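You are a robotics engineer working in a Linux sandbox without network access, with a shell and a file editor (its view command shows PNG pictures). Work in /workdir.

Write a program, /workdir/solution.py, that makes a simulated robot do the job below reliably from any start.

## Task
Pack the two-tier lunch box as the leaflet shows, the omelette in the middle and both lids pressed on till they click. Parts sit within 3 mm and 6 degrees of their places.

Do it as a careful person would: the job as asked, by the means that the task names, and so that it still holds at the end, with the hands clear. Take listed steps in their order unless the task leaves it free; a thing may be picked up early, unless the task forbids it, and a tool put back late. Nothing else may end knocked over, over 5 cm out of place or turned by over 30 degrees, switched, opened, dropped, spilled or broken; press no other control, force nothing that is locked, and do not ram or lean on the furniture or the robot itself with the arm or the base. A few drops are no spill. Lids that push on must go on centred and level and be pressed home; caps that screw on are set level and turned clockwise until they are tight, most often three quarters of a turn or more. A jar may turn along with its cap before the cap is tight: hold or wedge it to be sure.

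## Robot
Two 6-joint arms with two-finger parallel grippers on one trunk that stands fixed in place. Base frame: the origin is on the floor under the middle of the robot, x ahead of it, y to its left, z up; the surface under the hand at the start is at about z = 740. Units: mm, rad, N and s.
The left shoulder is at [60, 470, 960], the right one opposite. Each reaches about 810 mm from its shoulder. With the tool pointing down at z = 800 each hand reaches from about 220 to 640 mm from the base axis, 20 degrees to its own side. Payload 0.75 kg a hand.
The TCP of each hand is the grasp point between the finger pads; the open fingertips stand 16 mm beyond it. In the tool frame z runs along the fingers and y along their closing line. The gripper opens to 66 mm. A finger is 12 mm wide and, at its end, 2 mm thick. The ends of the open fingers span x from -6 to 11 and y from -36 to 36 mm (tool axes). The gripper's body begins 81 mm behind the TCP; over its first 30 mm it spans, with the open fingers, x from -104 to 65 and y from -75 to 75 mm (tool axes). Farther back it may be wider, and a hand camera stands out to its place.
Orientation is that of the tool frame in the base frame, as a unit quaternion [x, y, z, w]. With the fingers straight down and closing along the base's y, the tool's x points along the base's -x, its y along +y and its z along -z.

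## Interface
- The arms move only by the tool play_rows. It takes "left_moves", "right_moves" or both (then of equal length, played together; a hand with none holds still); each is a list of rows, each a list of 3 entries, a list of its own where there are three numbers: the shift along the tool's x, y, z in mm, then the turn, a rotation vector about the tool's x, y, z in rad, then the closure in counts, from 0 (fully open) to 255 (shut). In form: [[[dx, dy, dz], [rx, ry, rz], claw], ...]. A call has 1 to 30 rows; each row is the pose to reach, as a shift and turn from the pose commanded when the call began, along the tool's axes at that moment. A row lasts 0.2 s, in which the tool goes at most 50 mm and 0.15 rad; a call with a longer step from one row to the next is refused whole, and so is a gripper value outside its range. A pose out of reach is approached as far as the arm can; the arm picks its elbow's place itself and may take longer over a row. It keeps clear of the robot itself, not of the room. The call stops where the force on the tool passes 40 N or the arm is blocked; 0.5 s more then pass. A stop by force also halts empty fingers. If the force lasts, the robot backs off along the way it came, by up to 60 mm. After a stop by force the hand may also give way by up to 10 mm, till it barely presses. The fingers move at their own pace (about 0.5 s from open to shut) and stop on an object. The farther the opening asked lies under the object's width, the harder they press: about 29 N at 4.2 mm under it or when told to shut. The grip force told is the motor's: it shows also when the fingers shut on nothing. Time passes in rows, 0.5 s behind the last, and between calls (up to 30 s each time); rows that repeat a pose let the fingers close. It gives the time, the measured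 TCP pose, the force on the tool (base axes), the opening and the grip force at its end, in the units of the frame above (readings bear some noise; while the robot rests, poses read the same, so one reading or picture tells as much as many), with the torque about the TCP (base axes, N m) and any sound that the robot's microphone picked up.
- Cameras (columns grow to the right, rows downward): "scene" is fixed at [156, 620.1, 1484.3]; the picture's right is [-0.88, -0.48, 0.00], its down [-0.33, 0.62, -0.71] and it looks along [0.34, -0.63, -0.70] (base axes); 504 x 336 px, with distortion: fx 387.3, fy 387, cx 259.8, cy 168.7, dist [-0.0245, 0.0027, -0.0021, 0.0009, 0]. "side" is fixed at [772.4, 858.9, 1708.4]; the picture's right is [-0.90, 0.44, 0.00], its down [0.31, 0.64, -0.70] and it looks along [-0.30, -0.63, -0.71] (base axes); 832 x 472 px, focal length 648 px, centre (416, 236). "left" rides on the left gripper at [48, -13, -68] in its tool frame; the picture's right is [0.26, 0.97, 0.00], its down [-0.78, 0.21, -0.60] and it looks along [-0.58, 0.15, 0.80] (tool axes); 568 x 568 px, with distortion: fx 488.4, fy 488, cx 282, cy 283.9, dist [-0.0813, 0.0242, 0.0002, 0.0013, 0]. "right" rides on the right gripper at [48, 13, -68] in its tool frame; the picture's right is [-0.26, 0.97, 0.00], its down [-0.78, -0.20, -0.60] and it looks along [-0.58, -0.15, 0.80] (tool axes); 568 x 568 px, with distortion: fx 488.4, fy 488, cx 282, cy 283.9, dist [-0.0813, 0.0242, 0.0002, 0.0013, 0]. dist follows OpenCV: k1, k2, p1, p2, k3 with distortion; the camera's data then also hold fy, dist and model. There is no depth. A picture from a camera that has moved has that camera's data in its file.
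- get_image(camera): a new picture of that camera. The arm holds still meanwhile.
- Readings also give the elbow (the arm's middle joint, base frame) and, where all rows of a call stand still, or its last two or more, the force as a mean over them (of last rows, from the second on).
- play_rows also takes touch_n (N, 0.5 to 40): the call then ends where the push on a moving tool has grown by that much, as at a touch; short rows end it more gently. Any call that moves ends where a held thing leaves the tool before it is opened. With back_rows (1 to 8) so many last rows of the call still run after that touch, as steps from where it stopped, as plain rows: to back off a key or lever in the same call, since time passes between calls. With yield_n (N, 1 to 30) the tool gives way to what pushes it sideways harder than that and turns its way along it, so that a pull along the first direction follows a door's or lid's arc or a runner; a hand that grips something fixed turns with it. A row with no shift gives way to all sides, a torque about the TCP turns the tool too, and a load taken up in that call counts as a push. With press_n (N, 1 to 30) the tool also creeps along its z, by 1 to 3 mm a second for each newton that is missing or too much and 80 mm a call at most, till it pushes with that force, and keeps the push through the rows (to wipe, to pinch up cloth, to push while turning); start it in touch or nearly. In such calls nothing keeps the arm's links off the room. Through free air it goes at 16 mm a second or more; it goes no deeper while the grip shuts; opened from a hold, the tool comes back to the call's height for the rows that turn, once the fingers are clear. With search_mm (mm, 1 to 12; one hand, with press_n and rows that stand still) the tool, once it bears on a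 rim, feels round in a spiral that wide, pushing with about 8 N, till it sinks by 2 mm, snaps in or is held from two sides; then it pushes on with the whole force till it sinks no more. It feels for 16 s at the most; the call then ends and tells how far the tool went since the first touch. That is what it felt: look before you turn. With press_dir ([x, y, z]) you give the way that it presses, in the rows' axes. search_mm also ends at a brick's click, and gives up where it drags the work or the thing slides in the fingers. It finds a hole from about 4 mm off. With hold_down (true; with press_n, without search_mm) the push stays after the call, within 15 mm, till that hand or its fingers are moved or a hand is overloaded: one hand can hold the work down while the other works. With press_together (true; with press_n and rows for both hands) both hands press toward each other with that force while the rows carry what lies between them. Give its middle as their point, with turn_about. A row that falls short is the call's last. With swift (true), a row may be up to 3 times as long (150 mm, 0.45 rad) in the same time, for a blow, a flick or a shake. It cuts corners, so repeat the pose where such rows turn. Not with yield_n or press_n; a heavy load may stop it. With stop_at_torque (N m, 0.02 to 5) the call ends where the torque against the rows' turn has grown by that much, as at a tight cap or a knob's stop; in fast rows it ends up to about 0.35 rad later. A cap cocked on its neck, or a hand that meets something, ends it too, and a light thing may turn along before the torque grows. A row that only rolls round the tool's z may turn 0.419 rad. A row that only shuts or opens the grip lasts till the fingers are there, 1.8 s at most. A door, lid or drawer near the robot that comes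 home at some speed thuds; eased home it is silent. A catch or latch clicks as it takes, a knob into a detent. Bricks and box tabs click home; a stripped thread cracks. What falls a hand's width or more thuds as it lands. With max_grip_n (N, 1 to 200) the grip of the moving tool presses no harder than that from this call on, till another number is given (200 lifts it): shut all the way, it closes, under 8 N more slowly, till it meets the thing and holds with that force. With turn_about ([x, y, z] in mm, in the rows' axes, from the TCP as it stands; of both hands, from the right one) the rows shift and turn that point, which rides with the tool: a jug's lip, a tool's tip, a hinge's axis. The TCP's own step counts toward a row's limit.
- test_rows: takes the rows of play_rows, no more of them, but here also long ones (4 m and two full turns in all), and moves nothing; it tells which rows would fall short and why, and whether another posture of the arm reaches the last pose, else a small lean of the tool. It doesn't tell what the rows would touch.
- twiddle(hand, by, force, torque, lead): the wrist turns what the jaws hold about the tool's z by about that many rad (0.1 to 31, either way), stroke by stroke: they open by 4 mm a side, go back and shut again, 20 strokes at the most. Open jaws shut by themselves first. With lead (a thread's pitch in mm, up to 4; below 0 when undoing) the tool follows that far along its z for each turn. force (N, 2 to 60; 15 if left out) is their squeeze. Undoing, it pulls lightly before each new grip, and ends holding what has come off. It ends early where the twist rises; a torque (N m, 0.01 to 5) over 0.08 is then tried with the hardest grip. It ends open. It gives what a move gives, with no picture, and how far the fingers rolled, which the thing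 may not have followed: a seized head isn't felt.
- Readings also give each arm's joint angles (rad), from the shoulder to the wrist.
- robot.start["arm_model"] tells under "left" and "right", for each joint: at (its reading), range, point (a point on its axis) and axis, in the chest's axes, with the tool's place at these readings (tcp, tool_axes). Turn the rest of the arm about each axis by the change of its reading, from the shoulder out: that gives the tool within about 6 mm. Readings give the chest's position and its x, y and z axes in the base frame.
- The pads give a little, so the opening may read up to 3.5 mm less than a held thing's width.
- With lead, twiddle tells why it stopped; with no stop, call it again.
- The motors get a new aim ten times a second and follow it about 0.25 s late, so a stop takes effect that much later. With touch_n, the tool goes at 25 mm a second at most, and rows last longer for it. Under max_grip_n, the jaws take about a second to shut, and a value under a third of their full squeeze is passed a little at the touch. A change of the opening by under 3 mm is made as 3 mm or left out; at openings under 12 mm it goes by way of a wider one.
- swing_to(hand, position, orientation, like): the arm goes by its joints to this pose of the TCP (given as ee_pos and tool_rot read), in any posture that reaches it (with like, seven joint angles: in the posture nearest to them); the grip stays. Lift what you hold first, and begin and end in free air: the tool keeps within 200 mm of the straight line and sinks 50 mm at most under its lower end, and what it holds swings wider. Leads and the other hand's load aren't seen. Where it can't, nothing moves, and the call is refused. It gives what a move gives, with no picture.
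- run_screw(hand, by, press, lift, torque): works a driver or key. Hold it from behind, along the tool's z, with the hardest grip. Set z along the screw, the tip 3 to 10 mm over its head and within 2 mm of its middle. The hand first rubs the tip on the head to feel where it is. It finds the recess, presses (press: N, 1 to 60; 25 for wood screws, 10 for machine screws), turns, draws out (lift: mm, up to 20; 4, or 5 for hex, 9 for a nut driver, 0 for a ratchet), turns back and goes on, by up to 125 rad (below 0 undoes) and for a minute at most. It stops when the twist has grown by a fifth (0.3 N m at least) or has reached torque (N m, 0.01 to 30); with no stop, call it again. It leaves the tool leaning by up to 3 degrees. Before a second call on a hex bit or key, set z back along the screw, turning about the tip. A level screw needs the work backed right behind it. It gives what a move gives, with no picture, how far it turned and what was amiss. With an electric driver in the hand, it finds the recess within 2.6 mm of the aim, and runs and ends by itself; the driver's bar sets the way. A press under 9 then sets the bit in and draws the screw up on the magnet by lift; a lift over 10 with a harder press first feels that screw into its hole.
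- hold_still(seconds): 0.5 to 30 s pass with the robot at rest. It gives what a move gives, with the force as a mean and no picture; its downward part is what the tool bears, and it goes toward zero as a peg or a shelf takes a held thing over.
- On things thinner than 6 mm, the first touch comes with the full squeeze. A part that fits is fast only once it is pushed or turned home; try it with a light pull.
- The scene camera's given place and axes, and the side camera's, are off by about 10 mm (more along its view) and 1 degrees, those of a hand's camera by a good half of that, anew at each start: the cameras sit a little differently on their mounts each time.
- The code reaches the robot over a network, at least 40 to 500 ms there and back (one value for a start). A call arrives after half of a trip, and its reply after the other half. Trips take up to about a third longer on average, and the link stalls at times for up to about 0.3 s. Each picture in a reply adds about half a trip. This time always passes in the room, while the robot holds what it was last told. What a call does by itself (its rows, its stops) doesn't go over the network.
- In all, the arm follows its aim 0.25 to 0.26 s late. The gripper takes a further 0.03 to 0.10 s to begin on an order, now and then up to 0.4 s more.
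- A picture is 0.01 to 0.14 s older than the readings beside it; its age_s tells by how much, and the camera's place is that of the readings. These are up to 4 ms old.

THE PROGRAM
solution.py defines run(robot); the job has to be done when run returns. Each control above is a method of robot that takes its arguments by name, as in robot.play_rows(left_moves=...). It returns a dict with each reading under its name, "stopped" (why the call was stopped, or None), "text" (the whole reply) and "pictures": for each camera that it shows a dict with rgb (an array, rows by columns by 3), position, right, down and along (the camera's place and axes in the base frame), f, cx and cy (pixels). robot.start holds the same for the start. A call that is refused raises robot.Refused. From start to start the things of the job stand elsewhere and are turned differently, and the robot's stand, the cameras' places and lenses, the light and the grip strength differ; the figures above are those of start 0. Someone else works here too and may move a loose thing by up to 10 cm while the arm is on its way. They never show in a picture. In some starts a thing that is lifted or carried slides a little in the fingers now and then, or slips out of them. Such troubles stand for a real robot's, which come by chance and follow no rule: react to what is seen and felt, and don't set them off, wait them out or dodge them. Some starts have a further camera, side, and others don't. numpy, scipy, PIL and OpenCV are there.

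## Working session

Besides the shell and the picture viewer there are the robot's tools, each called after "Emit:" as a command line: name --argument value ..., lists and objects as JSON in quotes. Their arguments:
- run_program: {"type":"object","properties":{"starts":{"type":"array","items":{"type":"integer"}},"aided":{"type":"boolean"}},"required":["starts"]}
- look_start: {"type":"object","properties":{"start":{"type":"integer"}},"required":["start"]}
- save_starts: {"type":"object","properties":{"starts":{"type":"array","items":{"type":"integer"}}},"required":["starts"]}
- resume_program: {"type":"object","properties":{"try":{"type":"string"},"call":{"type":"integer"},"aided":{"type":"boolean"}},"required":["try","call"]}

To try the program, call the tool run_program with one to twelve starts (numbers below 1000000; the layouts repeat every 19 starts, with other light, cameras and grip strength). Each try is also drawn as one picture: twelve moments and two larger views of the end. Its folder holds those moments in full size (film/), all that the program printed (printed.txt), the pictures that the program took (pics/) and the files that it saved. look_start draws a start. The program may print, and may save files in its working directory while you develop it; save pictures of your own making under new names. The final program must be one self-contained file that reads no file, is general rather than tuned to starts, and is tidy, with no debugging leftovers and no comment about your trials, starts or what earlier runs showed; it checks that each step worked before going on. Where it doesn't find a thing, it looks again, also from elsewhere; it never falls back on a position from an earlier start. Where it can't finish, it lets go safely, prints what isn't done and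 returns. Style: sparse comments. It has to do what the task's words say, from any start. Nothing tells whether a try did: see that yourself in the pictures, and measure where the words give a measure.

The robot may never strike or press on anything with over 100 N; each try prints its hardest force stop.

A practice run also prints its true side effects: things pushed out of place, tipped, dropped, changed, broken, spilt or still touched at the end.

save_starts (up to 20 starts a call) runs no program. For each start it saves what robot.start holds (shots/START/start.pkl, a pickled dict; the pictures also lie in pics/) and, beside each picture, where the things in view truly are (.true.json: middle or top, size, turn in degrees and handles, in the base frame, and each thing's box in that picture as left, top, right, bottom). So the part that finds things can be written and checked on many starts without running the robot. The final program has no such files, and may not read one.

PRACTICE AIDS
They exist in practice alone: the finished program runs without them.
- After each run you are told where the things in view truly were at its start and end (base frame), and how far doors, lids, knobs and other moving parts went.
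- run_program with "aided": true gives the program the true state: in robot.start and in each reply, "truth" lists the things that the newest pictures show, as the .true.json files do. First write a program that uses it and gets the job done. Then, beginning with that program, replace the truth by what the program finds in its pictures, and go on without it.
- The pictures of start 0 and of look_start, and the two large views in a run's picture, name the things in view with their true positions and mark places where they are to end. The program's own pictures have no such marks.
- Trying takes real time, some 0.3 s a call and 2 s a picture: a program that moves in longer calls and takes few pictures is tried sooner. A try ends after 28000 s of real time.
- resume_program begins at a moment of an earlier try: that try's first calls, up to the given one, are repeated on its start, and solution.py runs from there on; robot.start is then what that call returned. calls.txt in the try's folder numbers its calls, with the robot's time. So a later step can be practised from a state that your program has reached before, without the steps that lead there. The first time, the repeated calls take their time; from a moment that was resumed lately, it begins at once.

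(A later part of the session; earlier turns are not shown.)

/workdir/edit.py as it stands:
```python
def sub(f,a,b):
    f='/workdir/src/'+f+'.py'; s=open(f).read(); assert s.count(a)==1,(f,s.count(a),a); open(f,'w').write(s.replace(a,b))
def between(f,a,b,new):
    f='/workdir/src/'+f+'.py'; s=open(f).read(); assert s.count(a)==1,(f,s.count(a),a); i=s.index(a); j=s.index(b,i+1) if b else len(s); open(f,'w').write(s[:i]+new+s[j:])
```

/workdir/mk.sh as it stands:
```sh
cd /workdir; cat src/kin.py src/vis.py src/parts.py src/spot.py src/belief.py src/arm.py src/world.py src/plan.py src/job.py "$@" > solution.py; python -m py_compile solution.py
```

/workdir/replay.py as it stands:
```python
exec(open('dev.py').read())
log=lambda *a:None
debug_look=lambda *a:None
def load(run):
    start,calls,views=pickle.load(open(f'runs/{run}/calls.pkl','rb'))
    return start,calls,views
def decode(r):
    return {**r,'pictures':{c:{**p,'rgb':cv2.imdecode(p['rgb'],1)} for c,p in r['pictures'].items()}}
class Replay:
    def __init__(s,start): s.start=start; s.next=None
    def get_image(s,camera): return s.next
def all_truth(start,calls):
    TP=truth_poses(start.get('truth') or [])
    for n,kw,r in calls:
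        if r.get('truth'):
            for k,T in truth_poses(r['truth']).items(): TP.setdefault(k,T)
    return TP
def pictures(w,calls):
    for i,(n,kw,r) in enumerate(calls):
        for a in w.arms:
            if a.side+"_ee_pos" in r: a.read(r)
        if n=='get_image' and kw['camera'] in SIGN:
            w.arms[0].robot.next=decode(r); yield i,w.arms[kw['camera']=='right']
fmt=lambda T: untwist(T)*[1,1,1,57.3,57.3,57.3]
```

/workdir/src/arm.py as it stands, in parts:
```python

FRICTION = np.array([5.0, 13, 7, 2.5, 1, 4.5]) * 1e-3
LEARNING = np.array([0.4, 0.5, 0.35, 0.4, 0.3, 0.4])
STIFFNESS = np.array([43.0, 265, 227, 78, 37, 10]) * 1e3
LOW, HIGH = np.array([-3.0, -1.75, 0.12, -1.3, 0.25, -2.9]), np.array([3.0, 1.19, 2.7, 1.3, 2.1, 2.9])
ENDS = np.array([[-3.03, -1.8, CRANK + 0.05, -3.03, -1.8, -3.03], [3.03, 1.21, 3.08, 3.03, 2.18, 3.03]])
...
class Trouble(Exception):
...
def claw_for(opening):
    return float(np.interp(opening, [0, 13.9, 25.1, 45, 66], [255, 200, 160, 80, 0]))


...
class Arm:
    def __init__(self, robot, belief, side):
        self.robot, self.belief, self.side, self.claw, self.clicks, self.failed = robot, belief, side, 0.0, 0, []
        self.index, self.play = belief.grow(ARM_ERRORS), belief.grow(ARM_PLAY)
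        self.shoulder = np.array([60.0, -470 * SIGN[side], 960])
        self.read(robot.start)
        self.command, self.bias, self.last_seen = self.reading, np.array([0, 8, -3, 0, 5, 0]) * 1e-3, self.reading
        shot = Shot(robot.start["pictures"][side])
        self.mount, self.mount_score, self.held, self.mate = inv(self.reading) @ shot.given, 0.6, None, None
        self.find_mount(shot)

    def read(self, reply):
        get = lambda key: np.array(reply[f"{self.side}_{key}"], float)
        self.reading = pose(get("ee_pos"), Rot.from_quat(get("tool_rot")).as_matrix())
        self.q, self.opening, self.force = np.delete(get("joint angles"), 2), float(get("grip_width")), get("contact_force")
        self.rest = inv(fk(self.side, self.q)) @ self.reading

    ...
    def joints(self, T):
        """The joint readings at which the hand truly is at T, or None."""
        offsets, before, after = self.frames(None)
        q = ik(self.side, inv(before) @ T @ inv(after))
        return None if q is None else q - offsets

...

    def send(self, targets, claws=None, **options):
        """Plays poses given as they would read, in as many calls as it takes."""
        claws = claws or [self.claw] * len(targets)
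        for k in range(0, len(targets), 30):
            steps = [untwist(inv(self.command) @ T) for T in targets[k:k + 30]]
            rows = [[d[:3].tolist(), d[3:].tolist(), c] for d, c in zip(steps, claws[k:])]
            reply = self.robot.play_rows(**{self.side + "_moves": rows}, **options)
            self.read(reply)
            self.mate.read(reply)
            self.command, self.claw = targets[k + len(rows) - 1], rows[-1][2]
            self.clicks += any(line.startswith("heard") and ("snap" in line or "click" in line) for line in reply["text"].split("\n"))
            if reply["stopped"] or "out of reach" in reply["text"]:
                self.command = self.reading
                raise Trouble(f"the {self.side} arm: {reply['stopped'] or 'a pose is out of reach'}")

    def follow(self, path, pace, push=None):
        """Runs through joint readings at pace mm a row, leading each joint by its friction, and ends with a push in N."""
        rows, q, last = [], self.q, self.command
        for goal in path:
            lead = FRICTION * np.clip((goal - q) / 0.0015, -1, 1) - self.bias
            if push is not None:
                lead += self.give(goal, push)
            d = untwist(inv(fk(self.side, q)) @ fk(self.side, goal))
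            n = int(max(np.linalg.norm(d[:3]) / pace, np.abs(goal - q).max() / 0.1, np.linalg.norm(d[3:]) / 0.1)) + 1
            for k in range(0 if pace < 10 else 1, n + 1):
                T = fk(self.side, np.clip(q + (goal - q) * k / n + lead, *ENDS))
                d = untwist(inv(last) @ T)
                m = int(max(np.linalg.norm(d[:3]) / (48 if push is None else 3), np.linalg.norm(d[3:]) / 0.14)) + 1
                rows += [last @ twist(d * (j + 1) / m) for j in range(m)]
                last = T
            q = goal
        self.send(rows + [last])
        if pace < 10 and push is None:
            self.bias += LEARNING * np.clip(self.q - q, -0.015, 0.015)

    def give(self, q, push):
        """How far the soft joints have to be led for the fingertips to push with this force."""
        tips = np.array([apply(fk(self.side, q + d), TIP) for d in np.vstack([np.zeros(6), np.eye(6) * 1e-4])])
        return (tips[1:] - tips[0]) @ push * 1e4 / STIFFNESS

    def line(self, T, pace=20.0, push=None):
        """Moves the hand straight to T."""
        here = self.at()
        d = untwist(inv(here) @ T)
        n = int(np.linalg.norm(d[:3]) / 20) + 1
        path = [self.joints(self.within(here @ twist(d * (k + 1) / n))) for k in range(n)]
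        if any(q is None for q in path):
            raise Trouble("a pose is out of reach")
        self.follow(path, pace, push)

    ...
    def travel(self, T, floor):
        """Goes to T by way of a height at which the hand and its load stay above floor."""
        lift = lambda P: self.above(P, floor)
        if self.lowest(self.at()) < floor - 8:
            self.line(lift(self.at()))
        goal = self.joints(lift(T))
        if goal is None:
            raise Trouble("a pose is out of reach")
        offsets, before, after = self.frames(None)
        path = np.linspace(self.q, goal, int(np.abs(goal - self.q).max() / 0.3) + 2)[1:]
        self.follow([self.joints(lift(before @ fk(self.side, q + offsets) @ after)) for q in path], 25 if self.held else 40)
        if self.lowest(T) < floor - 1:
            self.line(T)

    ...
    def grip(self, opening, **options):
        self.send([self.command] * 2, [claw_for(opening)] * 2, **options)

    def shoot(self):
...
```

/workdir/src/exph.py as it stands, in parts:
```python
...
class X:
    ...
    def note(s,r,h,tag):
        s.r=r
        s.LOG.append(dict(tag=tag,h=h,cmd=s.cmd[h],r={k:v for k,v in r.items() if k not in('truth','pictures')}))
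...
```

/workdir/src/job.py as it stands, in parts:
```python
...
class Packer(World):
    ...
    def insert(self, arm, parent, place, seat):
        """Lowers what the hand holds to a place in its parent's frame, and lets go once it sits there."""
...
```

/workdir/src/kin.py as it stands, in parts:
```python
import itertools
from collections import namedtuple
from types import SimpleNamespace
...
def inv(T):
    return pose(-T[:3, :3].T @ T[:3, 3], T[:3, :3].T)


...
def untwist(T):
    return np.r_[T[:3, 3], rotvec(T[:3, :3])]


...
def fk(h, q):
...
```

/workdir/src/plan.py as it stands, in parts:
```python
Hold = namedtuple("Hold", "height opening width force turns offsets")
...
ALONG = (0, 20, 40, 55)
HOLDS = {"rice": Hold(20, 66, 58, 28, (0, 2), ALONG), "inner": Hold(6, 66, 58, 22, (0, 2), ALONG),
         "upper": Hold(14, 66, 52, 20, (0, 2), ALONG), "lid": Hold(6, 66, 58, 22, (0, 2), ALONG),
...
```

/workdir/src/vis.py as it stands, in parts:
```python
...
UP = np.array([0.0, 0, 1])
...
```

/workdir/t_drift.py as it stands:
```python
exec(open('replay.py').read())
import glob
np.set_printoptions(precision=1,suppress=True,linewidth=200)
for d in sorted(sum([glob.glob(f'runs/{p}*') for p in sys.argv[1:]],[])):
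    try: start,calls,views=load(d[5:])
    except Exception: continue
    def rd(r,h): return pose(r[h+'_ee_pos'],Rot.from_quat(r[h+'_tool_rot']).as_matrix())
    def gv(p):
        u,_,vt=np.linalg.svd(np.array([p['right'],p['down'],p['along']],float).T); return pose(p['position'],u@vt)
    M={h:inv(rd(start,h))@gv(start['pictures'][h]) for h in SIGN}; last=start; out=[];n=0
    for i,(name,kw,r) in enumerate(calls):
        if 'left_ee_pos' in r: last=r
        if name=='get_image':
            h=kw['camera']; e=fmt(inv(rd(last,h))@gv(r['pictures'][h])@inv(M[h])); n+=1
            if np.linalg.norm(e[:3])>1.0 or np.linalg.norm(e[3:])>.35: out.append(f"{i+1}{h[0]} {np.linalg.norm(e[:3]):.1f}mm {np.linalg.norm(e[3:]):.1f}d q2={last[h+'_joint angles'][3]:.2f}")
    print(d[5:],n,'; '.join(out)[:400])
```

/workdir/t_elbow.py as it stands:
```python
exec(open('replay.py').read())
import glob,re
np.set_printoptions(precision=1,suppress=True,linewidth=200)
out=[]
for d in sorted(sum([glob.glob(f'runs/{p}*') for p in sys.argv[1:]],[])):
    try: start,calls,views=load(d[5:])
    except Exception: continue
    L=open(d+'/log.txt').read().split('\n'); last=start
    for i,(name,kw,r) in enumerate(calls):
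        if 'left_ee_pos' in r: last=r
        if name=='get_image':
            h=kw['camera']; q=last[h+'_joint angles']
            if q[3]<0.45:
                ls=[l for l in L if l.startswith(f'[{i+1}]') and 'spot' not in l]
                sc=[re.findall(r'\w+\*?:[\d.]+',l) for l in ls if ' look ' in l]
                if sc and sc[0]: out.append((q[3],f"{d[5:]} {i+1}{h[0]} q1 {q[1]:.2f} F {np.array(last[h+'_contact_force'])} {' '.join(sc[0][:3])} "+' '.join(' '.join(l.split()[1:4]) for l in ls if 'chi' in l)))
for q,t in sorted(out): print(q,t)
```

```bash
cd /workdir; export OMP_NUM_THREADS=1 OPENBLAS_NUM_THREADS=1; python t_drift.py 018 017_start8 | cut -c1-300; python t_elbow.py 018 017 016 015 014 | cut -c1-150 | head -70
```

```text
017_start80 149 9l 1.0mm 0.2d q2=1.31; 16r 0.9mm 0.4d q2=0.78; 67l 3.1mm 0.2d q2=0.82; 70l 2.9mm 0.2d q2=0.83; 77l 3.1mm 0.2d q2=0.83; 82l 3.0mm 0.2d q2=0.69; 85l 2.8mm 0.1d q2=0.65; 97l 2.7mm 0.2d q2=0.62; 117l 3.0mm 0.2d q2=0.74; 120l 2.8mm 0.2d q2=0.74; 129l 2.9mm 0.1d q2=0.76; 134l 3.0mm 0.1d q2
017_start81 134 9l 1.1mm 0.1d q2=1.31; 31l 1.6mm 0.2d q2=1.22; 33l 2.2mm 0.1d q2=1.28; 41l 1.9mm 0.1d q2=1.29; 79l 1.7mm 0.1d q2=0.32; 81l 2.0mm 0.0d q2=0.55; 94l 1.9mm 0.2d q2=0.60; 98l 1.3mm 0.1d q2=0.86; 105l 1.2mm 0.1d q2=0.83; 109l 1.6mm 0.1d q2=0.59; 111l 2.0mm 0.1d q2=0.66; 121l 1.9mm 0.1d q2
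017_start82 112 57l 1.6mm 0.2d q2=1.81; 68l 1.8mm 0.1d q2=1.76; 86l 1.5mm 0.1d q2=1.01; 89l 1.6mm 0.1d q2=1.04; 97l 1.6mm 0.1d q2=1.04; 102l 1.8mm 0.0d q2=0.94; 105l 1.9mm 0.2d q2=0.97; 116l 1.3mm 0.2d q2=0.97; 135l 1.6mm 0.1d q2=0.98; 138l 1.5mm 0.1d q2=0.99; 146l 1.5mm 0.1d q2=1.03; 151l 1.6mm 0.2
017_start83 113 3l 1.3mm 0.1d q2=1.79; 7l 1.2mm 0.1d q2=0.72; 9l 1.5mm 0.2d q2=1.23; 32l 1.1mm 0.1d q2=0.89; 140l 1.1mm 0.1d q2=2.16; 144l 1.6mm 0.1d q2=0.91; 147l 1.5mm 0.1d q2=0.93; 162l 1.6mm 0.2d q2=0.98; 167l 2.0mm 0.2d q2=0.82; 186l 1.8mm 0.2d q2=0.90; 189l 1.4mm 0.2d q2=0.92; 202l 1.5mm 0.1d 
017_start84 116 22r 1.0mm 0.1d q2=0.76; 48r 1.4mm 0.2d q2=0.81; 59l 1.2mm 0.1d q2=0.99; 61l 1.1mm 0.2d q2=1.03; 69l 1.3mm 0.2d q2=1.03; 75r 1.2mm 0.2d q2=2.15; 78r 1.2mm 0.2d q2=2.15; 88r 1.2mm 0.1d q2=2.15; 92l 1.1mm 0.0d q2=0.93; 93r 1.2mm 0.2d q2=2.16; 112l 1.0mm 0.2d q2=1.92; 114l 1.5mm 0.1d q2=
017_start85 119 9l 1.5mm 0.2d q2=1.32; 185l 1.7mm 0.1d q2=0.51; 186r 1.2mm 0.1d q2=2.08; 188l 1.7mm 0.1d q2=0.56; 189r 1.0mm 0.2d q2=2.07; 200l 1.5mm 0.1d q2=0.68; 205l 2.0mm 0.1d q2=0.44; 226l 1.9mm 0.1d q2=0.89; 229l 1.5mm 0.2d q2=0.94; 240l 1.6mm 0.1d q2=0.97; 245l 1.7mm 0.1d q2=0.82; 246r 1.0mm 
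017_start86 121 9l 1.7mm 0.1d q2=1.29; 20r 1.0mm 0.1d q2=0.79; 45r 1.1mm 0.1d q2=1.06; 55r 1.1mm 0.2d q2=1.31; 57r 1.1mm 0.1d q2=0.99; 59r 1.4mm 0.1d q2=1.06; 65r 1.2mm 0.1d q2=1.07; 81r 1.2mm 0.1d q2=0.72; 83r 1.3mm 0.1d q2=0.74; 91r 1.2mm 0.1d q2=0.74; 95r 1.0mm 0.1d q2=1.85; 122l 2.0mm 0.1d q2=2.
017_start87 114 36l 1.9mm 0.2d q2=0.99; 44l 1.4mm 0.2d q2=0.92; 48r 1.0mm 0.2d q2=1.32; 62r 1.3mm 0.3d q2=0.95; 73r 1.2mm 0.2d q2=0.86; 77l 1.6mm 0.2d q2=0.93; 79l 1.7mm 0.3d q2=0.96; 85l 1.9mm 0.2d q2=0.97; 137l 1.1mm 0.2d q2=0.53; 188l 2.1mm 0.3d q2=0.63; 191l 2.1mm 0.2d q2=0.68; 203l 2.0mm 0.2d q
017_start88 107 21l 1.3mm 0.2d q2=0.56; 23l 1.3mm 0.1d q2=0.67; 30l 1.0mm 0.1d q2=0.71; 132l 1.6mm 0.4d q2=1.91; 146l 1.7mm 0.2d q2=0.56; 147r 1.1mm 0.1d q2=2.07; 149l 2.1mm 0.2d q2=0.58; 150r 1.1mm 0.0d q2=2.07; 163l 1.9mm 0.1d q2=0.72; 168l 2.1mm 0.1d q2=0.50; 191l 2.0mm 0.2d q2=1.07; 194l 1.8mm 0
017_start89 112 12r 1.1mm 0.3d q2=1.88; 86r 1.1mm 0.1d q2=2.14; 89r 1.2mm 0.1d q2=2.14; 99r 1.1mm 0.1d q2=2.14; 104r 1.1mm 0.1d q2=2.14; 118r 1.0mm 0.1d q2=2.15; 122l 1.3mm 0.1d q2=1.75; 124l 1.6mm 0.1d q2=1.79; 133l 1.2mm 0.0d q2=1.79; 138r 1.1mm 0.1d q2=2.12; 141r 1.1mm 0.0d q2=2.12; 159l 2.4mm 0.
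018_start73 109 9l 1.0mm 0.2d q2=1.31; 20r 1.7mm 0.4d q2=0.48; 44r 1.0mm 0.1d q2=1.10; 63r 1.1mm 0.2d q2=2.04; 66r 1.1mm 0.1d q2=2.04; 88l 1.0mm 0.1d q2=1.36; 102r 1.3mm 0.2d q2=2.02; 105r 1.1mm 0.2d q2=2.02; 115r 1.4mm 0.2d q2=2.02; 120r 1.3mm 0.1d q2=2.02; 136l 1.8mm 0.1d q2=0.95; 139l 1.8mm 0.2d 
018_start77 116 9l 1.7mm 0.1d q2=1.28; 22l 1.4mm 0.3d q2=1.16; 37l 1.9mm 0.3d q2=2.07; 44l 1.4mm 0.2d q2=2.04; 67r 1.4mm 0.1d q2=0.80; 93r 1.8mm 0.2d q2=0.88; 116l 2.0mm 0.2d q2=2.02; 118l 2.2mm 0.2d q2=2.06; 123l 1.6mm 0.2d q2=2.05; 128l 1.6mm 0.3d q2=0.78; 131l 2.2mm 0.2d q2=0.81; 143l 1.9mm 0.3d 
018_start79 150 80l 2.0mm 0.1d q2=1.30; 83l 1.7mm 0.1d q2=1.33; 92l 2.0mm 0.1d q2=1.32; 97l 1.9mm 0.1d q2=1.32; 101l 2.0mm 0.1d q2=1.25; 106l 1.3mm 0.1d q2=0.41; 108l 1.6mm 0.1d q2=0.55; 119l 1.4mm 0.1d q2=0.58; 128l 1.3mm 0.1d q2=0.49; 130l 1.6mm 0.1d q2=0.58; 141l 1.5mm 0.1d q2=0.58; 145l 1.9mm 0.
018_start80 112 9l 1.1mm 0.1d q2=1.29; 46r 1.1mm 0.2d q2=0.58; 81l 1.2mm 0.2d q2=0.57; 86l 2.5mm 0.2d q2=1.32; 89l 2.4mm 0.3d q2=1.35; 98l 2.7mm 0.1d q2=1.35; 103l 2.3mm 0.2d q2=1.35; 107l 2.4mm 0.2d q2=1.29; 108r 1.1mm 0.1d q2=2.16; 129l 2.4mm 0.2d q2=1.14; 132l 2.6mm 0.2d q2=1.15; 139l 2.4mm 0.1d 
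018_start81 119 52r 2.1mm 0.6d q2=0.99; 55l 2.1mm 0.2d q2=0.62; 57l 2.2mm 0.0d q2=0.73; 64l 1.9mm 0.1d q2=0.75; 79l 1.7mm 0.2d q2=0.57; 81l 2.1mm 0.0d q2=0.64; 89l 2.0mm 0.1d q2=0.66; 119l 2.0mm 0.1d q2=1.02; 121l 1.9mm 0.1d q2=1.08; 129l 2.0mm 0.0d q2=1.07; 133l 2.7mm 0.1d q2=0.95; 136l 2.6mm 0.2d 
018_start87 119 24l 1.2mm 0.3d q2=0.89; 34l 1.4mm 0.2d q2=0.93; 41l 1.3mm 0.2d q2=0.87; 45r 1.1mm 0.2d q2=1.30; 60r 1.4mm 0.2d q2=0.96; 70r 1.3mm 0.3d q2=0.93; 74l 1.4mm 0.2d q2=0.57; 76l 1.2mm 0.2d q2=0.63; 86l 1.2mm 0.2d q2=0.65; 95l 1.1mm 0.2d q2=0.63; 97l 1.0mm 0.2d q2=0.70; 130r 1.0mm 0.2d q2=2
0.318 017_start81 79l q1 1.15 F [-1.8  2.7  0.5] rice*:0.76 rack:0.85 
0.354 017_start80 294r q1 1.06 F [-3.3 -6.1 -1.6] omelette*:0.87 
0.358 017_start81 235l q1 1.00 F [ 2.7 -3.3  1.6] divider1*:0.91 
0.361 017_start80 547r q1 1.05 F [-5.  -6.9 -0.5] lid*:0.20 
0.374 015_start5 227r q1 1.16 F [ 3.5  7.6 -1.7] omelette*:0.96 
0.379 017_start80 345r q1 1.07 F [3.6 5.4 0.1] tomato*:0.74 chi tomato 537.8
0.382 014_start77 490r q1 1.03 F [-0.2 -1.  -2.3] lid*:0.67 
0.382 016_start5 455l q1 1.10 F [-7.5  5.5 -0.7] upper*:0.85 omelette:0.78 tomato:0.79 
0.389 018_start87 309r q1 1.11 F [-1.7 -1.2  1.5] omelette*:0.94 
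0.391 014_start72 349r q1 1.06 F [-3.3 -5.3 -0.5] tomato*:0.72 
0.393 017_start80 539r q1 1.03 F [-5.  -5.7 -0.6] lid*:0.49 
0.394 017_start79 339r q1 1.05 F [-3.4 -6.6 -1.5] tomato*:0.75 chi tomato 41.7
0.396 015_start1 637r q1 1.03 F [-1.1 -1.9  1.1] lid*:0.68 
0.4 017_start80 323r q1 0.99 F [ 4.7  6.  -0.2] omelette*:0.91 divider2:0.91 
0.4 018_start80 369r q1 1.13 F [5.2 2.1 0.8] lid*:0.73 chi lid 27.2
0.403 014_start77 479r q1 1.03 F [-3.9 -4.8  0.1] lid*:0.63 chi lid 35.9
0.403 015_start2 44r q1 1.09 F [-6.5 -4.3 -0.4] rice*:0.83 bean:0.76 
0.408 016_start2 394l q1 1.10 F [-5.   7.4  0.3] omelette*:0.91 
0.41 016_start3 164l q1 1.12 F [ 2.5  0.3 -2.1] upper*:0.85 
0.412 016_start2 476r q1 1.03 F [-4.2 -6.  -0.8] tomato*:0.71 
0.414 014_start72 450r q1 1.03 F [-4.7 -7.8 -0.4] lid*:0.76 rack:0.83 
0.414 015_start3 191l q1 1.10 F [ 3.  -1.2 -1.6] upper*:0.85 
0.414 017_start79 136l q1 1.10 F [ 1.5 -0.1 -0.6] upper*:0.89 
0.414 018_start79 106l q1 1.11 F [ 4.3 -1.8 -1.2] upper*:0.89 
0.415 017_start82 41l q1 1.13 F [-4.2  4.6  0.3] rice*:0.65 
0.417 017_start79 403r q1 0.98 F [ 1.9  4.  -1.6] lid*:0.79 rack:0.88 
0.417 017_start81 522r q1 1.02 F [-4.4 -4.7 -0.6] lid*:0.69 
0.419 014_start78 328l q1 1.11 F [-4.3  6.7  0.5] omelette*:0.94 
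0.419 014_start78 468r q1 0.99 F [ 0.7  1.2 -2.5] tomato*:0.82 rack:0.86 
0.419 016_start5 589l q1 0.97 F [ 4.5 -6.3  0.6] divider2*:0.93 omelette:0.89 upper:0.73 
0.421 014_start74 260r q1 1.03 F [-3.8 -7.5 -1.4] omelette*:0.78 
0.421 014_start78 55r q1 1.09 F [-7.4 -5.6 -0.9] rice*:0.73 omelette:0.79 
0.421 016_start2 264l q1 0.99 F [-0.6  0.6 -1.4] divider1*:0.91 upper:0.78 
0.421 017_start80 554r q1 1.02 F [-5.5 -8.4 -0.6] lid*:0.50 chi lid 323.7 chi lid 48.1
0.422 014_start74 402r q1 1.00 F [3.3 5.5 0.1] lid*:0.79 
0.424 016_start8 44r q1 1.08 F [-5.9 -7.6 -0.2] rice*:0.78 
0.424 017_start79 420r q1 1.01 F [ 6.2  9.4 -0.4] lid*:0.79 rack:0.88 
0.426 014_start78 184l q1 1.06 F [-3.1  6.6 -0.9] divider1*:0.87 
0.426 017_start79 405r q1 1.02 F [-4.2 -8.5 -0.3] lid*:0.77 
0.429 016_start2 241l q1 1.06 F [-3.7  6.7 -0.6] divider1*:0.93 
0.429 017_start81 508r q1 0.95 F [-2.3 -2.7 -1.2] lid*:0.73 
0.431 014_start78 418r q1 1.02 F [-5.7 -7.3  0. ] tomato*:0.75 
0.431 015_start4 322l q1 0.99 F [-4.3  6.  -0.7] divider1*:0.92 rice*:0.47 upper:0.76 
0.431 016_start2 370l q1 1.10 F [-5.   5.9  0.2] omelette*:0.94 
0.433 018_start81 279l q1 0.98 F [-1.4  3.2 -2.4] bean*:0.89 
0.435 018_start79 572r q1 0.98 F [ 1.4  0.3 -0.8] lid*:0.80 rack:0.86 
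0.435 018_start81 190l q1 0.97 F [ 7.1 -8.3  1.5] divider1*:0.92 
0.438 014_start72 378r q1 0.99 F [-0.6 -0.7 -1.8] tomato*:0.84 rack:0.82 
0.438 017_start80 449r q1 1.03 F [-2.  -3.8 -1.3] tomato*:0.76 
0.438 018_start80 180l q1 0.99 F [-3.1  6.2 -1.9] divider1*:0.91 
0.44 014_start78 219l q1 0.98 F [ 3.1 -6.4 -1.4] divider1*:0.92 
0.44 016_start4 275r q1 1.12 F [ 7.8  8.7 -1. ] inner*:0.88 
0.44 016_start6 81l q1 1.10 F [-7.3  8.2 -0.6] rice*:0.78 
0.443 017_start85 205l q1 0.99 F [ 0.  -1.6 -1.8] divider1*:0.75 upper:0.67 
0.443 018_start73 212l q1 1.09 F [ 0.  -0.4  1.1] bean*:0.90 omelette:0.91 
0.447 015_start5 84l q1 1.06 F [-7.   7.5 -0.1] bean*:0.72 rice:0.73 
0.447 016_start2 122r q1 1.10 F [2.  2.5 0.2] inner*:0.96 omelette:0.80 rice:0.71 
0.449 017_start80 566r q1 1.00 F [6.7 9.6 0. ] lid*:0.67 chi lid 39.8
0.449 018_start81 244l q1 1.02 F [-3.3  4.1 -0.7] bean*:0.84 
```

```bash
cd /workdir; export OMP_NUM_THREADS=1 OPENBLAS_NUM_THREADS=1; python - <<'EOF'
exec(open('replay.py').read())
start,calls,views=load('017_start80')
print([(j['range']) for j in start['arm_model']['right']['joints']] if 'joints' in start['arm_model']['right'] else start['arm_model']['right'])
for i in list(range(340,349))+list(range(536,556)):
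    n,kw,r=calls[i-1]
    if n=='play_rows' and 'right_moves' in kw: print(i,len(kw['right_moves']),r['right_joint angles'],r['right_ee_pos'],r['right_elbow'],r['right_contact_force'],r['right_ft_torque'],r['right_grip_width'])
    elif n=='get_image': print(i,kw,r['pictures'][kw['camera']]['position'],r['pictures'][kw['camera']].get('age_s'))
EOF
grep -E '^\[(34[0-9]|53[6-9]|54.|55[0-5])\]' runs/017_start80/log.txt | grep -v spot| cut -c1-200
```

```text
{'at': [0.88314, 0.17034, 0.0, 1.31301, 0.00122, 1.67988, 0.87685], 'range': [[-3.05433, 3.05433], [-1.81514, 1.22173], [0.0, 0.0], [0.03491, 3.10669], [-3.05433, 3.05433], [-1.8326, 2.19911], [-3.05433, 3.05433]], 'point': [[60.0, -470.0, -48.1], [60.0, -470.0, 0.0], [60.0, -470.0, 0.0], [129.5, -385.3, 285.6], [256.0, -231.4, 303.0], [319.2, -154.4, 311.7], [317.7, -156.1, 207.0]], 'axis': [[0.0, 0.0, 1.0], [-0.7728, 0.6347, 0.0], [0.0, 0.0, 0.0], [-0.7728, 0.6347, 0.0], [0.6323, 0.7698, 0.0873], [-0.7728, 0.6346, 0.0012], [-0.0147, -0.0161, -0.9998]], 'slides': [False, False, False, False, False, False, False], 'tcp': [316.4, -157.6, 112.0], 'tool_axes': [[-0.9999, -0.0055, 0.014], [-0.0057, 0.9999, -0.016], [-0.0139, -0.0161, -0.9998]]}
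340 14 [0.661, 0.168, 0.0, 2.33, -0.225, 0.38, 0.66] [340.2, -273.0, 814.2] [145.9, -403.0, 1246.0] [-2.3, 0.2, -3.8] [0.03, 0.0, 0.01] 43.4
341 {'camera': 'right'} [ 275.5 -276.3  866.9] 0.029
342 6 [0.661, -0.08, 0.0, 2.238, -0.133, 0.705, 0.55] [339.7, -274.3, 906.5] [88.0, -447.9, 1263.9] [-0.5, -0.2, -3.3] [0.04, -0.06, -0.09] 43.4
343 20 [0.93, 1.063, 0.0, 0.38, -0.026, 1.435, 0.141] [447.6, 40.4, 899.3] [234.0, -237.1, 1054.1] [-3.8, -5.7, -0.8] [-0.02, 0.08, -0.06] 43.4
345 {'camera': 'right'} [395.1   4.6 949.5] 0.024
346 {'camera': 'left'} [ 326.   341.7 1039. ] 0.035
347 6 [0.934, 0.92, 0.0, 0.695, -0.047, 1.187, 0.145] [448.9, 40.0, 893.3] [224.0, -249.0, 1093.9] [7.1, 10.2, -1.3] [-0.08, 0.02, -0.03] 43.4
348 4 [0.934, 0.909, 0.0, 0.716, -0.044, 1.176, 0.141] [446.8, 39.4, 892.9] [223.1, -250.1, 1096.8] [3.1, 2.6, -2.0] [-0.01, -0.04, -0.03] 43.4
536 {'camera': 'left'} [ 289.7  300.4 1059.8] 0.022
537 {'camera': 'right'} [352.8 -36.4 981.5] 0.038
538 10 [0.934, 1.031, 0.0, 0.393, 0.021, 1.676, 0.127] [409.4, 9.2, 907.4] [231.2, -239.1, 1062.8] [-5.0, -5.7, -0.6] [-0.01, -0.05, -0.03] 66.0
539 {'camera': 'right'} [367.5 -20.  972.5] 0.033
541 3 [0.934, 1.038, 0.0, 0.379, 0.021, 1.684, 0.127] [409.9, 9.4, 907.9] [231.9, -238.0, 1061.1] [-3.7, -5.3, -0.6] [0.0, -0.02, -0.06] 66.0
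543 2 [0.932, 1.026, 0.0, 0.365, 0.021, 1.714, 0.127] [408.2, 6.5, 918.9] [231.0, -239.2, 1065.0] [-1.9, -2.6, -1.6] [0.06, 0.0, 0.08] 66.0
544 7 [1.007, 0.644, 0.0, 0.85, 0.07, 1.735, 0.372] [320.9, -32.3, 988.5] [181.8, -277.0, 1164.1] [4.8, 8.1, 1.9] [0.04, -0.04, 0.05] 66.0
545 {'camera': 'right'} [ 283.2  -49.  1060.6] 0.016
546 7 [0.932, 1.047, 0.0, 0.361, 0.021, 1.696, 0.295] [410.5, 8.2, 907.5] [232.9, -238.1, 1059.3] [-5.0, -6.9, -0.5] [0.06, -0.03, -0.06] 66.0
547 {'camera': 'right'} [365.1 -13.3 974.7] 0.027
549 3 [0.932, 1.07, 0.0, 0.34, 0.017, 1.7, 0.295] [411.8, 8.8, 899.9] [234.1, -236.1, 1052.0] [3.7, 4.9, 0.3] [-0.05, 0.08, -0.04] 66.0
550 3 [0.93, 1.049, 0.0, 0.328, 0.017, 1.738, 0.297] [409.2, 5.0, 916.5] [233.0, -237.9, 1058.1] [4.7, 7.0, -0.3] [-0.03, 0.05, 0.07] 66.0
551 7 [1.005, 0.651, 0.0, 0.841, 0.075, 1.737, 0.368] [321.1, -30.7, 987.6] [183.0, -275.9, 1161.7] [4.9, 8.1, 1.1] [-0.07, -0.01, 0.07] 66.0
552 {'camera': 'right'} [ 283.9  -47.3 1060.8] 0.034
553 5 [0.935, 1.016, 0.0, 0.421, 0.019, 1.669, 0.295] [407.9, 7.9, 908.0] [230.0, -240.2, 1067.0] [-5.5, -8.4, -0.6] [0.06, -0.01, -0.09] 66.0
554 {'camera': 'right'} [362.4 -13.4 975.1] 0.029
555 2 [0.935, 1.023, 0.0, 0.424, 0.019, 1.658, 0.295] [408.7, 8.9, 903.1] [230.1, -239.0, 1064.9] [-1.2, -1.0, -0.9] [0.05, -0.06, -0.07] 0.0
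[341] look right tomato*:0.78  | tomato true [346.0, -277.0, 783.0] -78.0 tilt 0 d [-7.1 -5.   0.5]
[341]    in hand [  10.    -0.1   48.4    0.1 -166.    -0.2] [-1.   0.  33.2]
[345]     chi tomato 537.8 [-1.9  0.4 -8.4  0.6  3.9 -0.3]
[345] look right tomato*:0.74  | tomato true [452.0, 32.0, 855.0] -46.0 tilt 5 d [-4.  -2.5  1.4]
[345]    in hand [  14.4    0.3   55.9    0.6 -162.1    0.5] [-1.4 -0.  41.5]
[346] look left rice*:0.79 tomato*:0.67 upper:0.62 omelette:0.77 bean:0.70 lid:0.74 rack:0.76  | rice true [411.0, 0.0, 761.0] 46.0 tilt 0 d [-4.2 -4.4 -0. ] | tomato true [452.0, 32.0, 855.0] -46.0 t
[346]    gaps [[-3.8, -4.2, 45.9], [-2.5, -4.2, 45.5], [-4.0, -5.6, 42.1], [-2.7, -5.6, 41.7]]
[536] look left lid*:0.81 rice*:0.80  | rice true [412.0, 0.0, 761.0] 46.0 tilt 0 d [-5.7 -4.2 -0. ] | lid true [412.0, 1.0, 828.0] -134.0 tilt 0 d [-5.  -5.  -0.4]
[537] look right lid*:0.71 rice*:-  | rice true [412.0, 0.0, 761.0] 46.0 tilt 0 d [-5.8 -4.3 -0.1] | lid true [412.0, 1.0, 828.0] -134.0 tilt 0 d [-5.  -5.4 -0.7]
[537]    placed lid [True, True] [-0.4  0.1  1.1  0.2 -0.2 -0.3]
[539] look right lid*:0.49  | lid true [412.0, 1.0, 828.0] -134.0 tilt 0 d [-5.4 -5.7 -1.8]
[539] TROUBLE the lid isn't where it was
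[545]    new rice [406.9  -2.4  45.8] 0.933869979185461
[545] look right  
[547] look right lid*:0.20  | lid true [412.0, 1.0, 828.0] -134.0 tilt 0 d [-4.6 -3.8 -1.5]
[547] TROUBLE the lid isn't where it was
[552]    new rice [403.1  -7.2  45.7] 0.9345704825019746
[552] look right  
[554]     chi lid 323.7 [-14.1   1.3   0.9   0.    0.1   0. ]
[554]     chi lid 48.1 [-14.1   1.3   0.9   0.    0.1   0. ]
[554] look right lid*:0.50  | lid true [412.0, 1.0, 828.0] -134.0 tilt 0 d [ 2.1  0.4 -1.4]
```

```bash
cd /workdir; python - <<'EOF'
import cv2,numpy as np
fs=['018_start80/ov_0369','018_start80/ov_0377','017_start80/ov_0539','017_start80/ov_0547']
ims=[cv2.imread(f'runs/{f}.jpg') for f in fs]
cv2.imwrite('v/m.jpg',np.vstack([np.hstack(ims[:2]),np.hstack(ims[2:])]))
EOF
```

```text
(no output)
```

View /workdir/v/m.jpg

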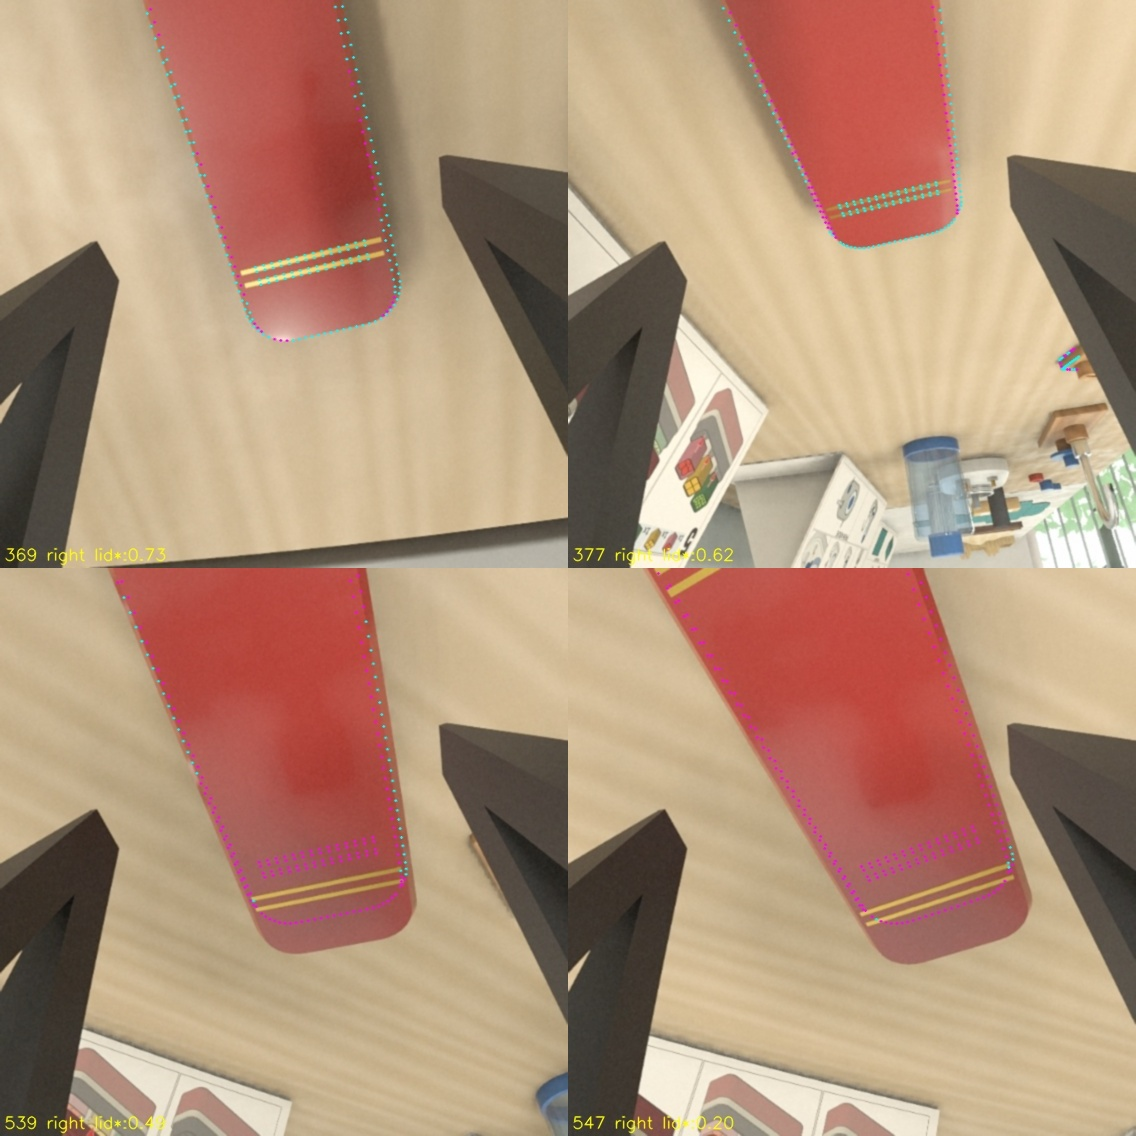

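```bash
cd /workdir; cat > e1.py <<'EOF'
from edit import *
sub('arm','FRICTION = np.array([5.0, 13, 7, 2.5, 1, 4.5]) * 1e-3','FRICTION = np.array([4.2, 13.5, 6, 1.5, 0.5, 3.5]) * 1e-3')
sub('arm','LOW, HIGH =','WEIGHT = np.array([0, 12.2, 6.2, 2, 2, 0])\nLOW, HIGH =')
sub('arm','''        self.command, self.bias, self.last_seen = self.reading, np.array([0, 8, -3, 0, 5, 0]) * 1e-3, self.reading
''','''        self.command, self.adrift, self.bias, self.last_seen = self.reading, True, np.zeros(6), self.reading
''')
between('arm','    def send(self','    def follow(self','''    def note(self, reply, command):
        self.read(reply)
        self.mate.read(reply)
        self.command = command
        self.clicks += any(line.startswith("heard") and ("snap" in line or "click" in line) for line in reply["text"].split("\\n"))
        if reply["stopped"] or "out of reach" in reply["text"]:
            self.command, self.adrift = self.reading, True
            raise Trouble(f"the {self.side} arm: {reply['stopped'] or 'a pose is out of reach'}")

    def anchor(self):
        """Commands the present pose outright, so that it is known what the rows count from."""
        T, self.adrift = fk(self.side, self.q - self.droop(self.q)), False
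        with contextlib.suppress(self.robot.Refused):
            self.note(self.robot.swing_to(hand=self.side, position=T[:3, 3].tolist(), like=np.insert(self.q, 2, 0).tolist(),
                                          orientation=Rot.from_matrix(T[:3, :3]).as_quat().tolist()), T)

    def send(self, targets, **options):
        """Plays poses given as they would read, in as many calls as it takes."""
        for k in range(0, len(targets), 30):
            steps = [untwist(inv(self.command) @ T) for T in targets[k:k + 30]]
            rows = [[d[:3].tolist(), d[3:].tolist(), self.claw] for d in steps]
            self.note(self.robot.play_rows(**{self.side + "_moves": rows}, **options), targets[k + len(rows) - 1])

''')
sub('arm','''-1, 1) - self.bias
''','''-1, 1) - self.droop(goal)
''')
sub('arm','''    def line(self, T''','''    def droop(self, q):
        """How far the joints come to rest from their command."""
        return WEIGHT * self.give(q, -UP) + self.bias

    def line(self, T''')
sub('arm','''        goal = self.joints(lift(T))
''','''        if self.adrift:
            self.anchor()
        goal = self.joints(lift(T))
''')
sub('arm','''        self.send([self.command] * 2, [claw_for(opening)] * 2, **options)
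''','''        self.claw = claw_for(opening)
        self.send([self.command] * 2, **options)
''')
sub('kin','import itertools\n','import contextlib\nimport itertools\n')
sub('plan','"inner": Hold(6,','"inner": Hold(8,')
EOF
python e1.py; grep -n 'claw' src/*.py | grep -v '^src/exp' | cut -c1-170; sh mk.sh src/dbg.py
```

```text
src/arm.py:17:def claw_for(opening):
src/arm.py:27:        self.robot, self.belief, self.side, self.claw, self.clicks, self.failed = robot, belief, side, 0.0, 0, []
src/arm.py:103:            rows = [[d[:3].tolist(), d[3:].tolist(), self.claw] for d in steps]
src/arm.py:192:        self.claw = claw_for(opening)
src/chaos.py:12:def send(s,targets,claws=None,**o):
src/chaos.py:15:        _send(s,t+[t[-1]]*3,[s.claw]*k+[0.0]*(len(t)+3-k)); s.line(raised(s.at(),30)); s.grip(0)
src/chaos.py:18:    _send(s,targets,claws,**o)
src/job.py:43:        arm.claw = 0.0
src/job.py:103:        arm.claw = 0.0
src/job.py:112:        arm.claw = claw_for(opening)
```

```bash
cd /workdir; cat src/chaos.py
```

```text
CH=SimpleNamespace(rng=None,done={},p=0.7,kinds=('inner','upper','lid')+CUPS,total=0,most=5)
_travel,_send=Arm.travel,Arm.send
def travel(s,T,floor):
    if CH.rng is None: CH.rng=np.random.default_rng(int(abs(s.robot.start['left_ee_pos'][0])*10+abs(s.robot.start['right_ee_pos'][1])*1000))
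    s.drop=None
    if s.held and s.held.kind in CH.kinds and s.held.name not in CH.done and CH.total<CH.most and T[2,3]>800:
        CH.done[s.held.name]=1
        if CH.rng.random()<(0.9 if s.held.kind in CUPS else 0.6): s.drop=CH.rng.uniform(.45,1); CH.total+=1
    _travel(s,T,floor)
def send(s,targets,claws=None,**o):
    if getattr(s,'drop',None) and np.linalg.norm((targets[-1]-targets[0])[:2,3])>40:
        k=max(int(len(targets)*s.drop)-2,1); s.drop=None; t=targets[:k+2]
        _send(s,t+[t[-1]]*3,[s.claw]*k+[0.0]*(len(t)+3-k)); s.line(raised(s.at(),30)); s.grip(0)
        log('CHAOS',s.held.name,fmt(s.held.at()))
        raise Trouble('dropped on purpose')
    _send(s,targets,claws,**o)
Arm.travel,Arm.send=travel,send
```

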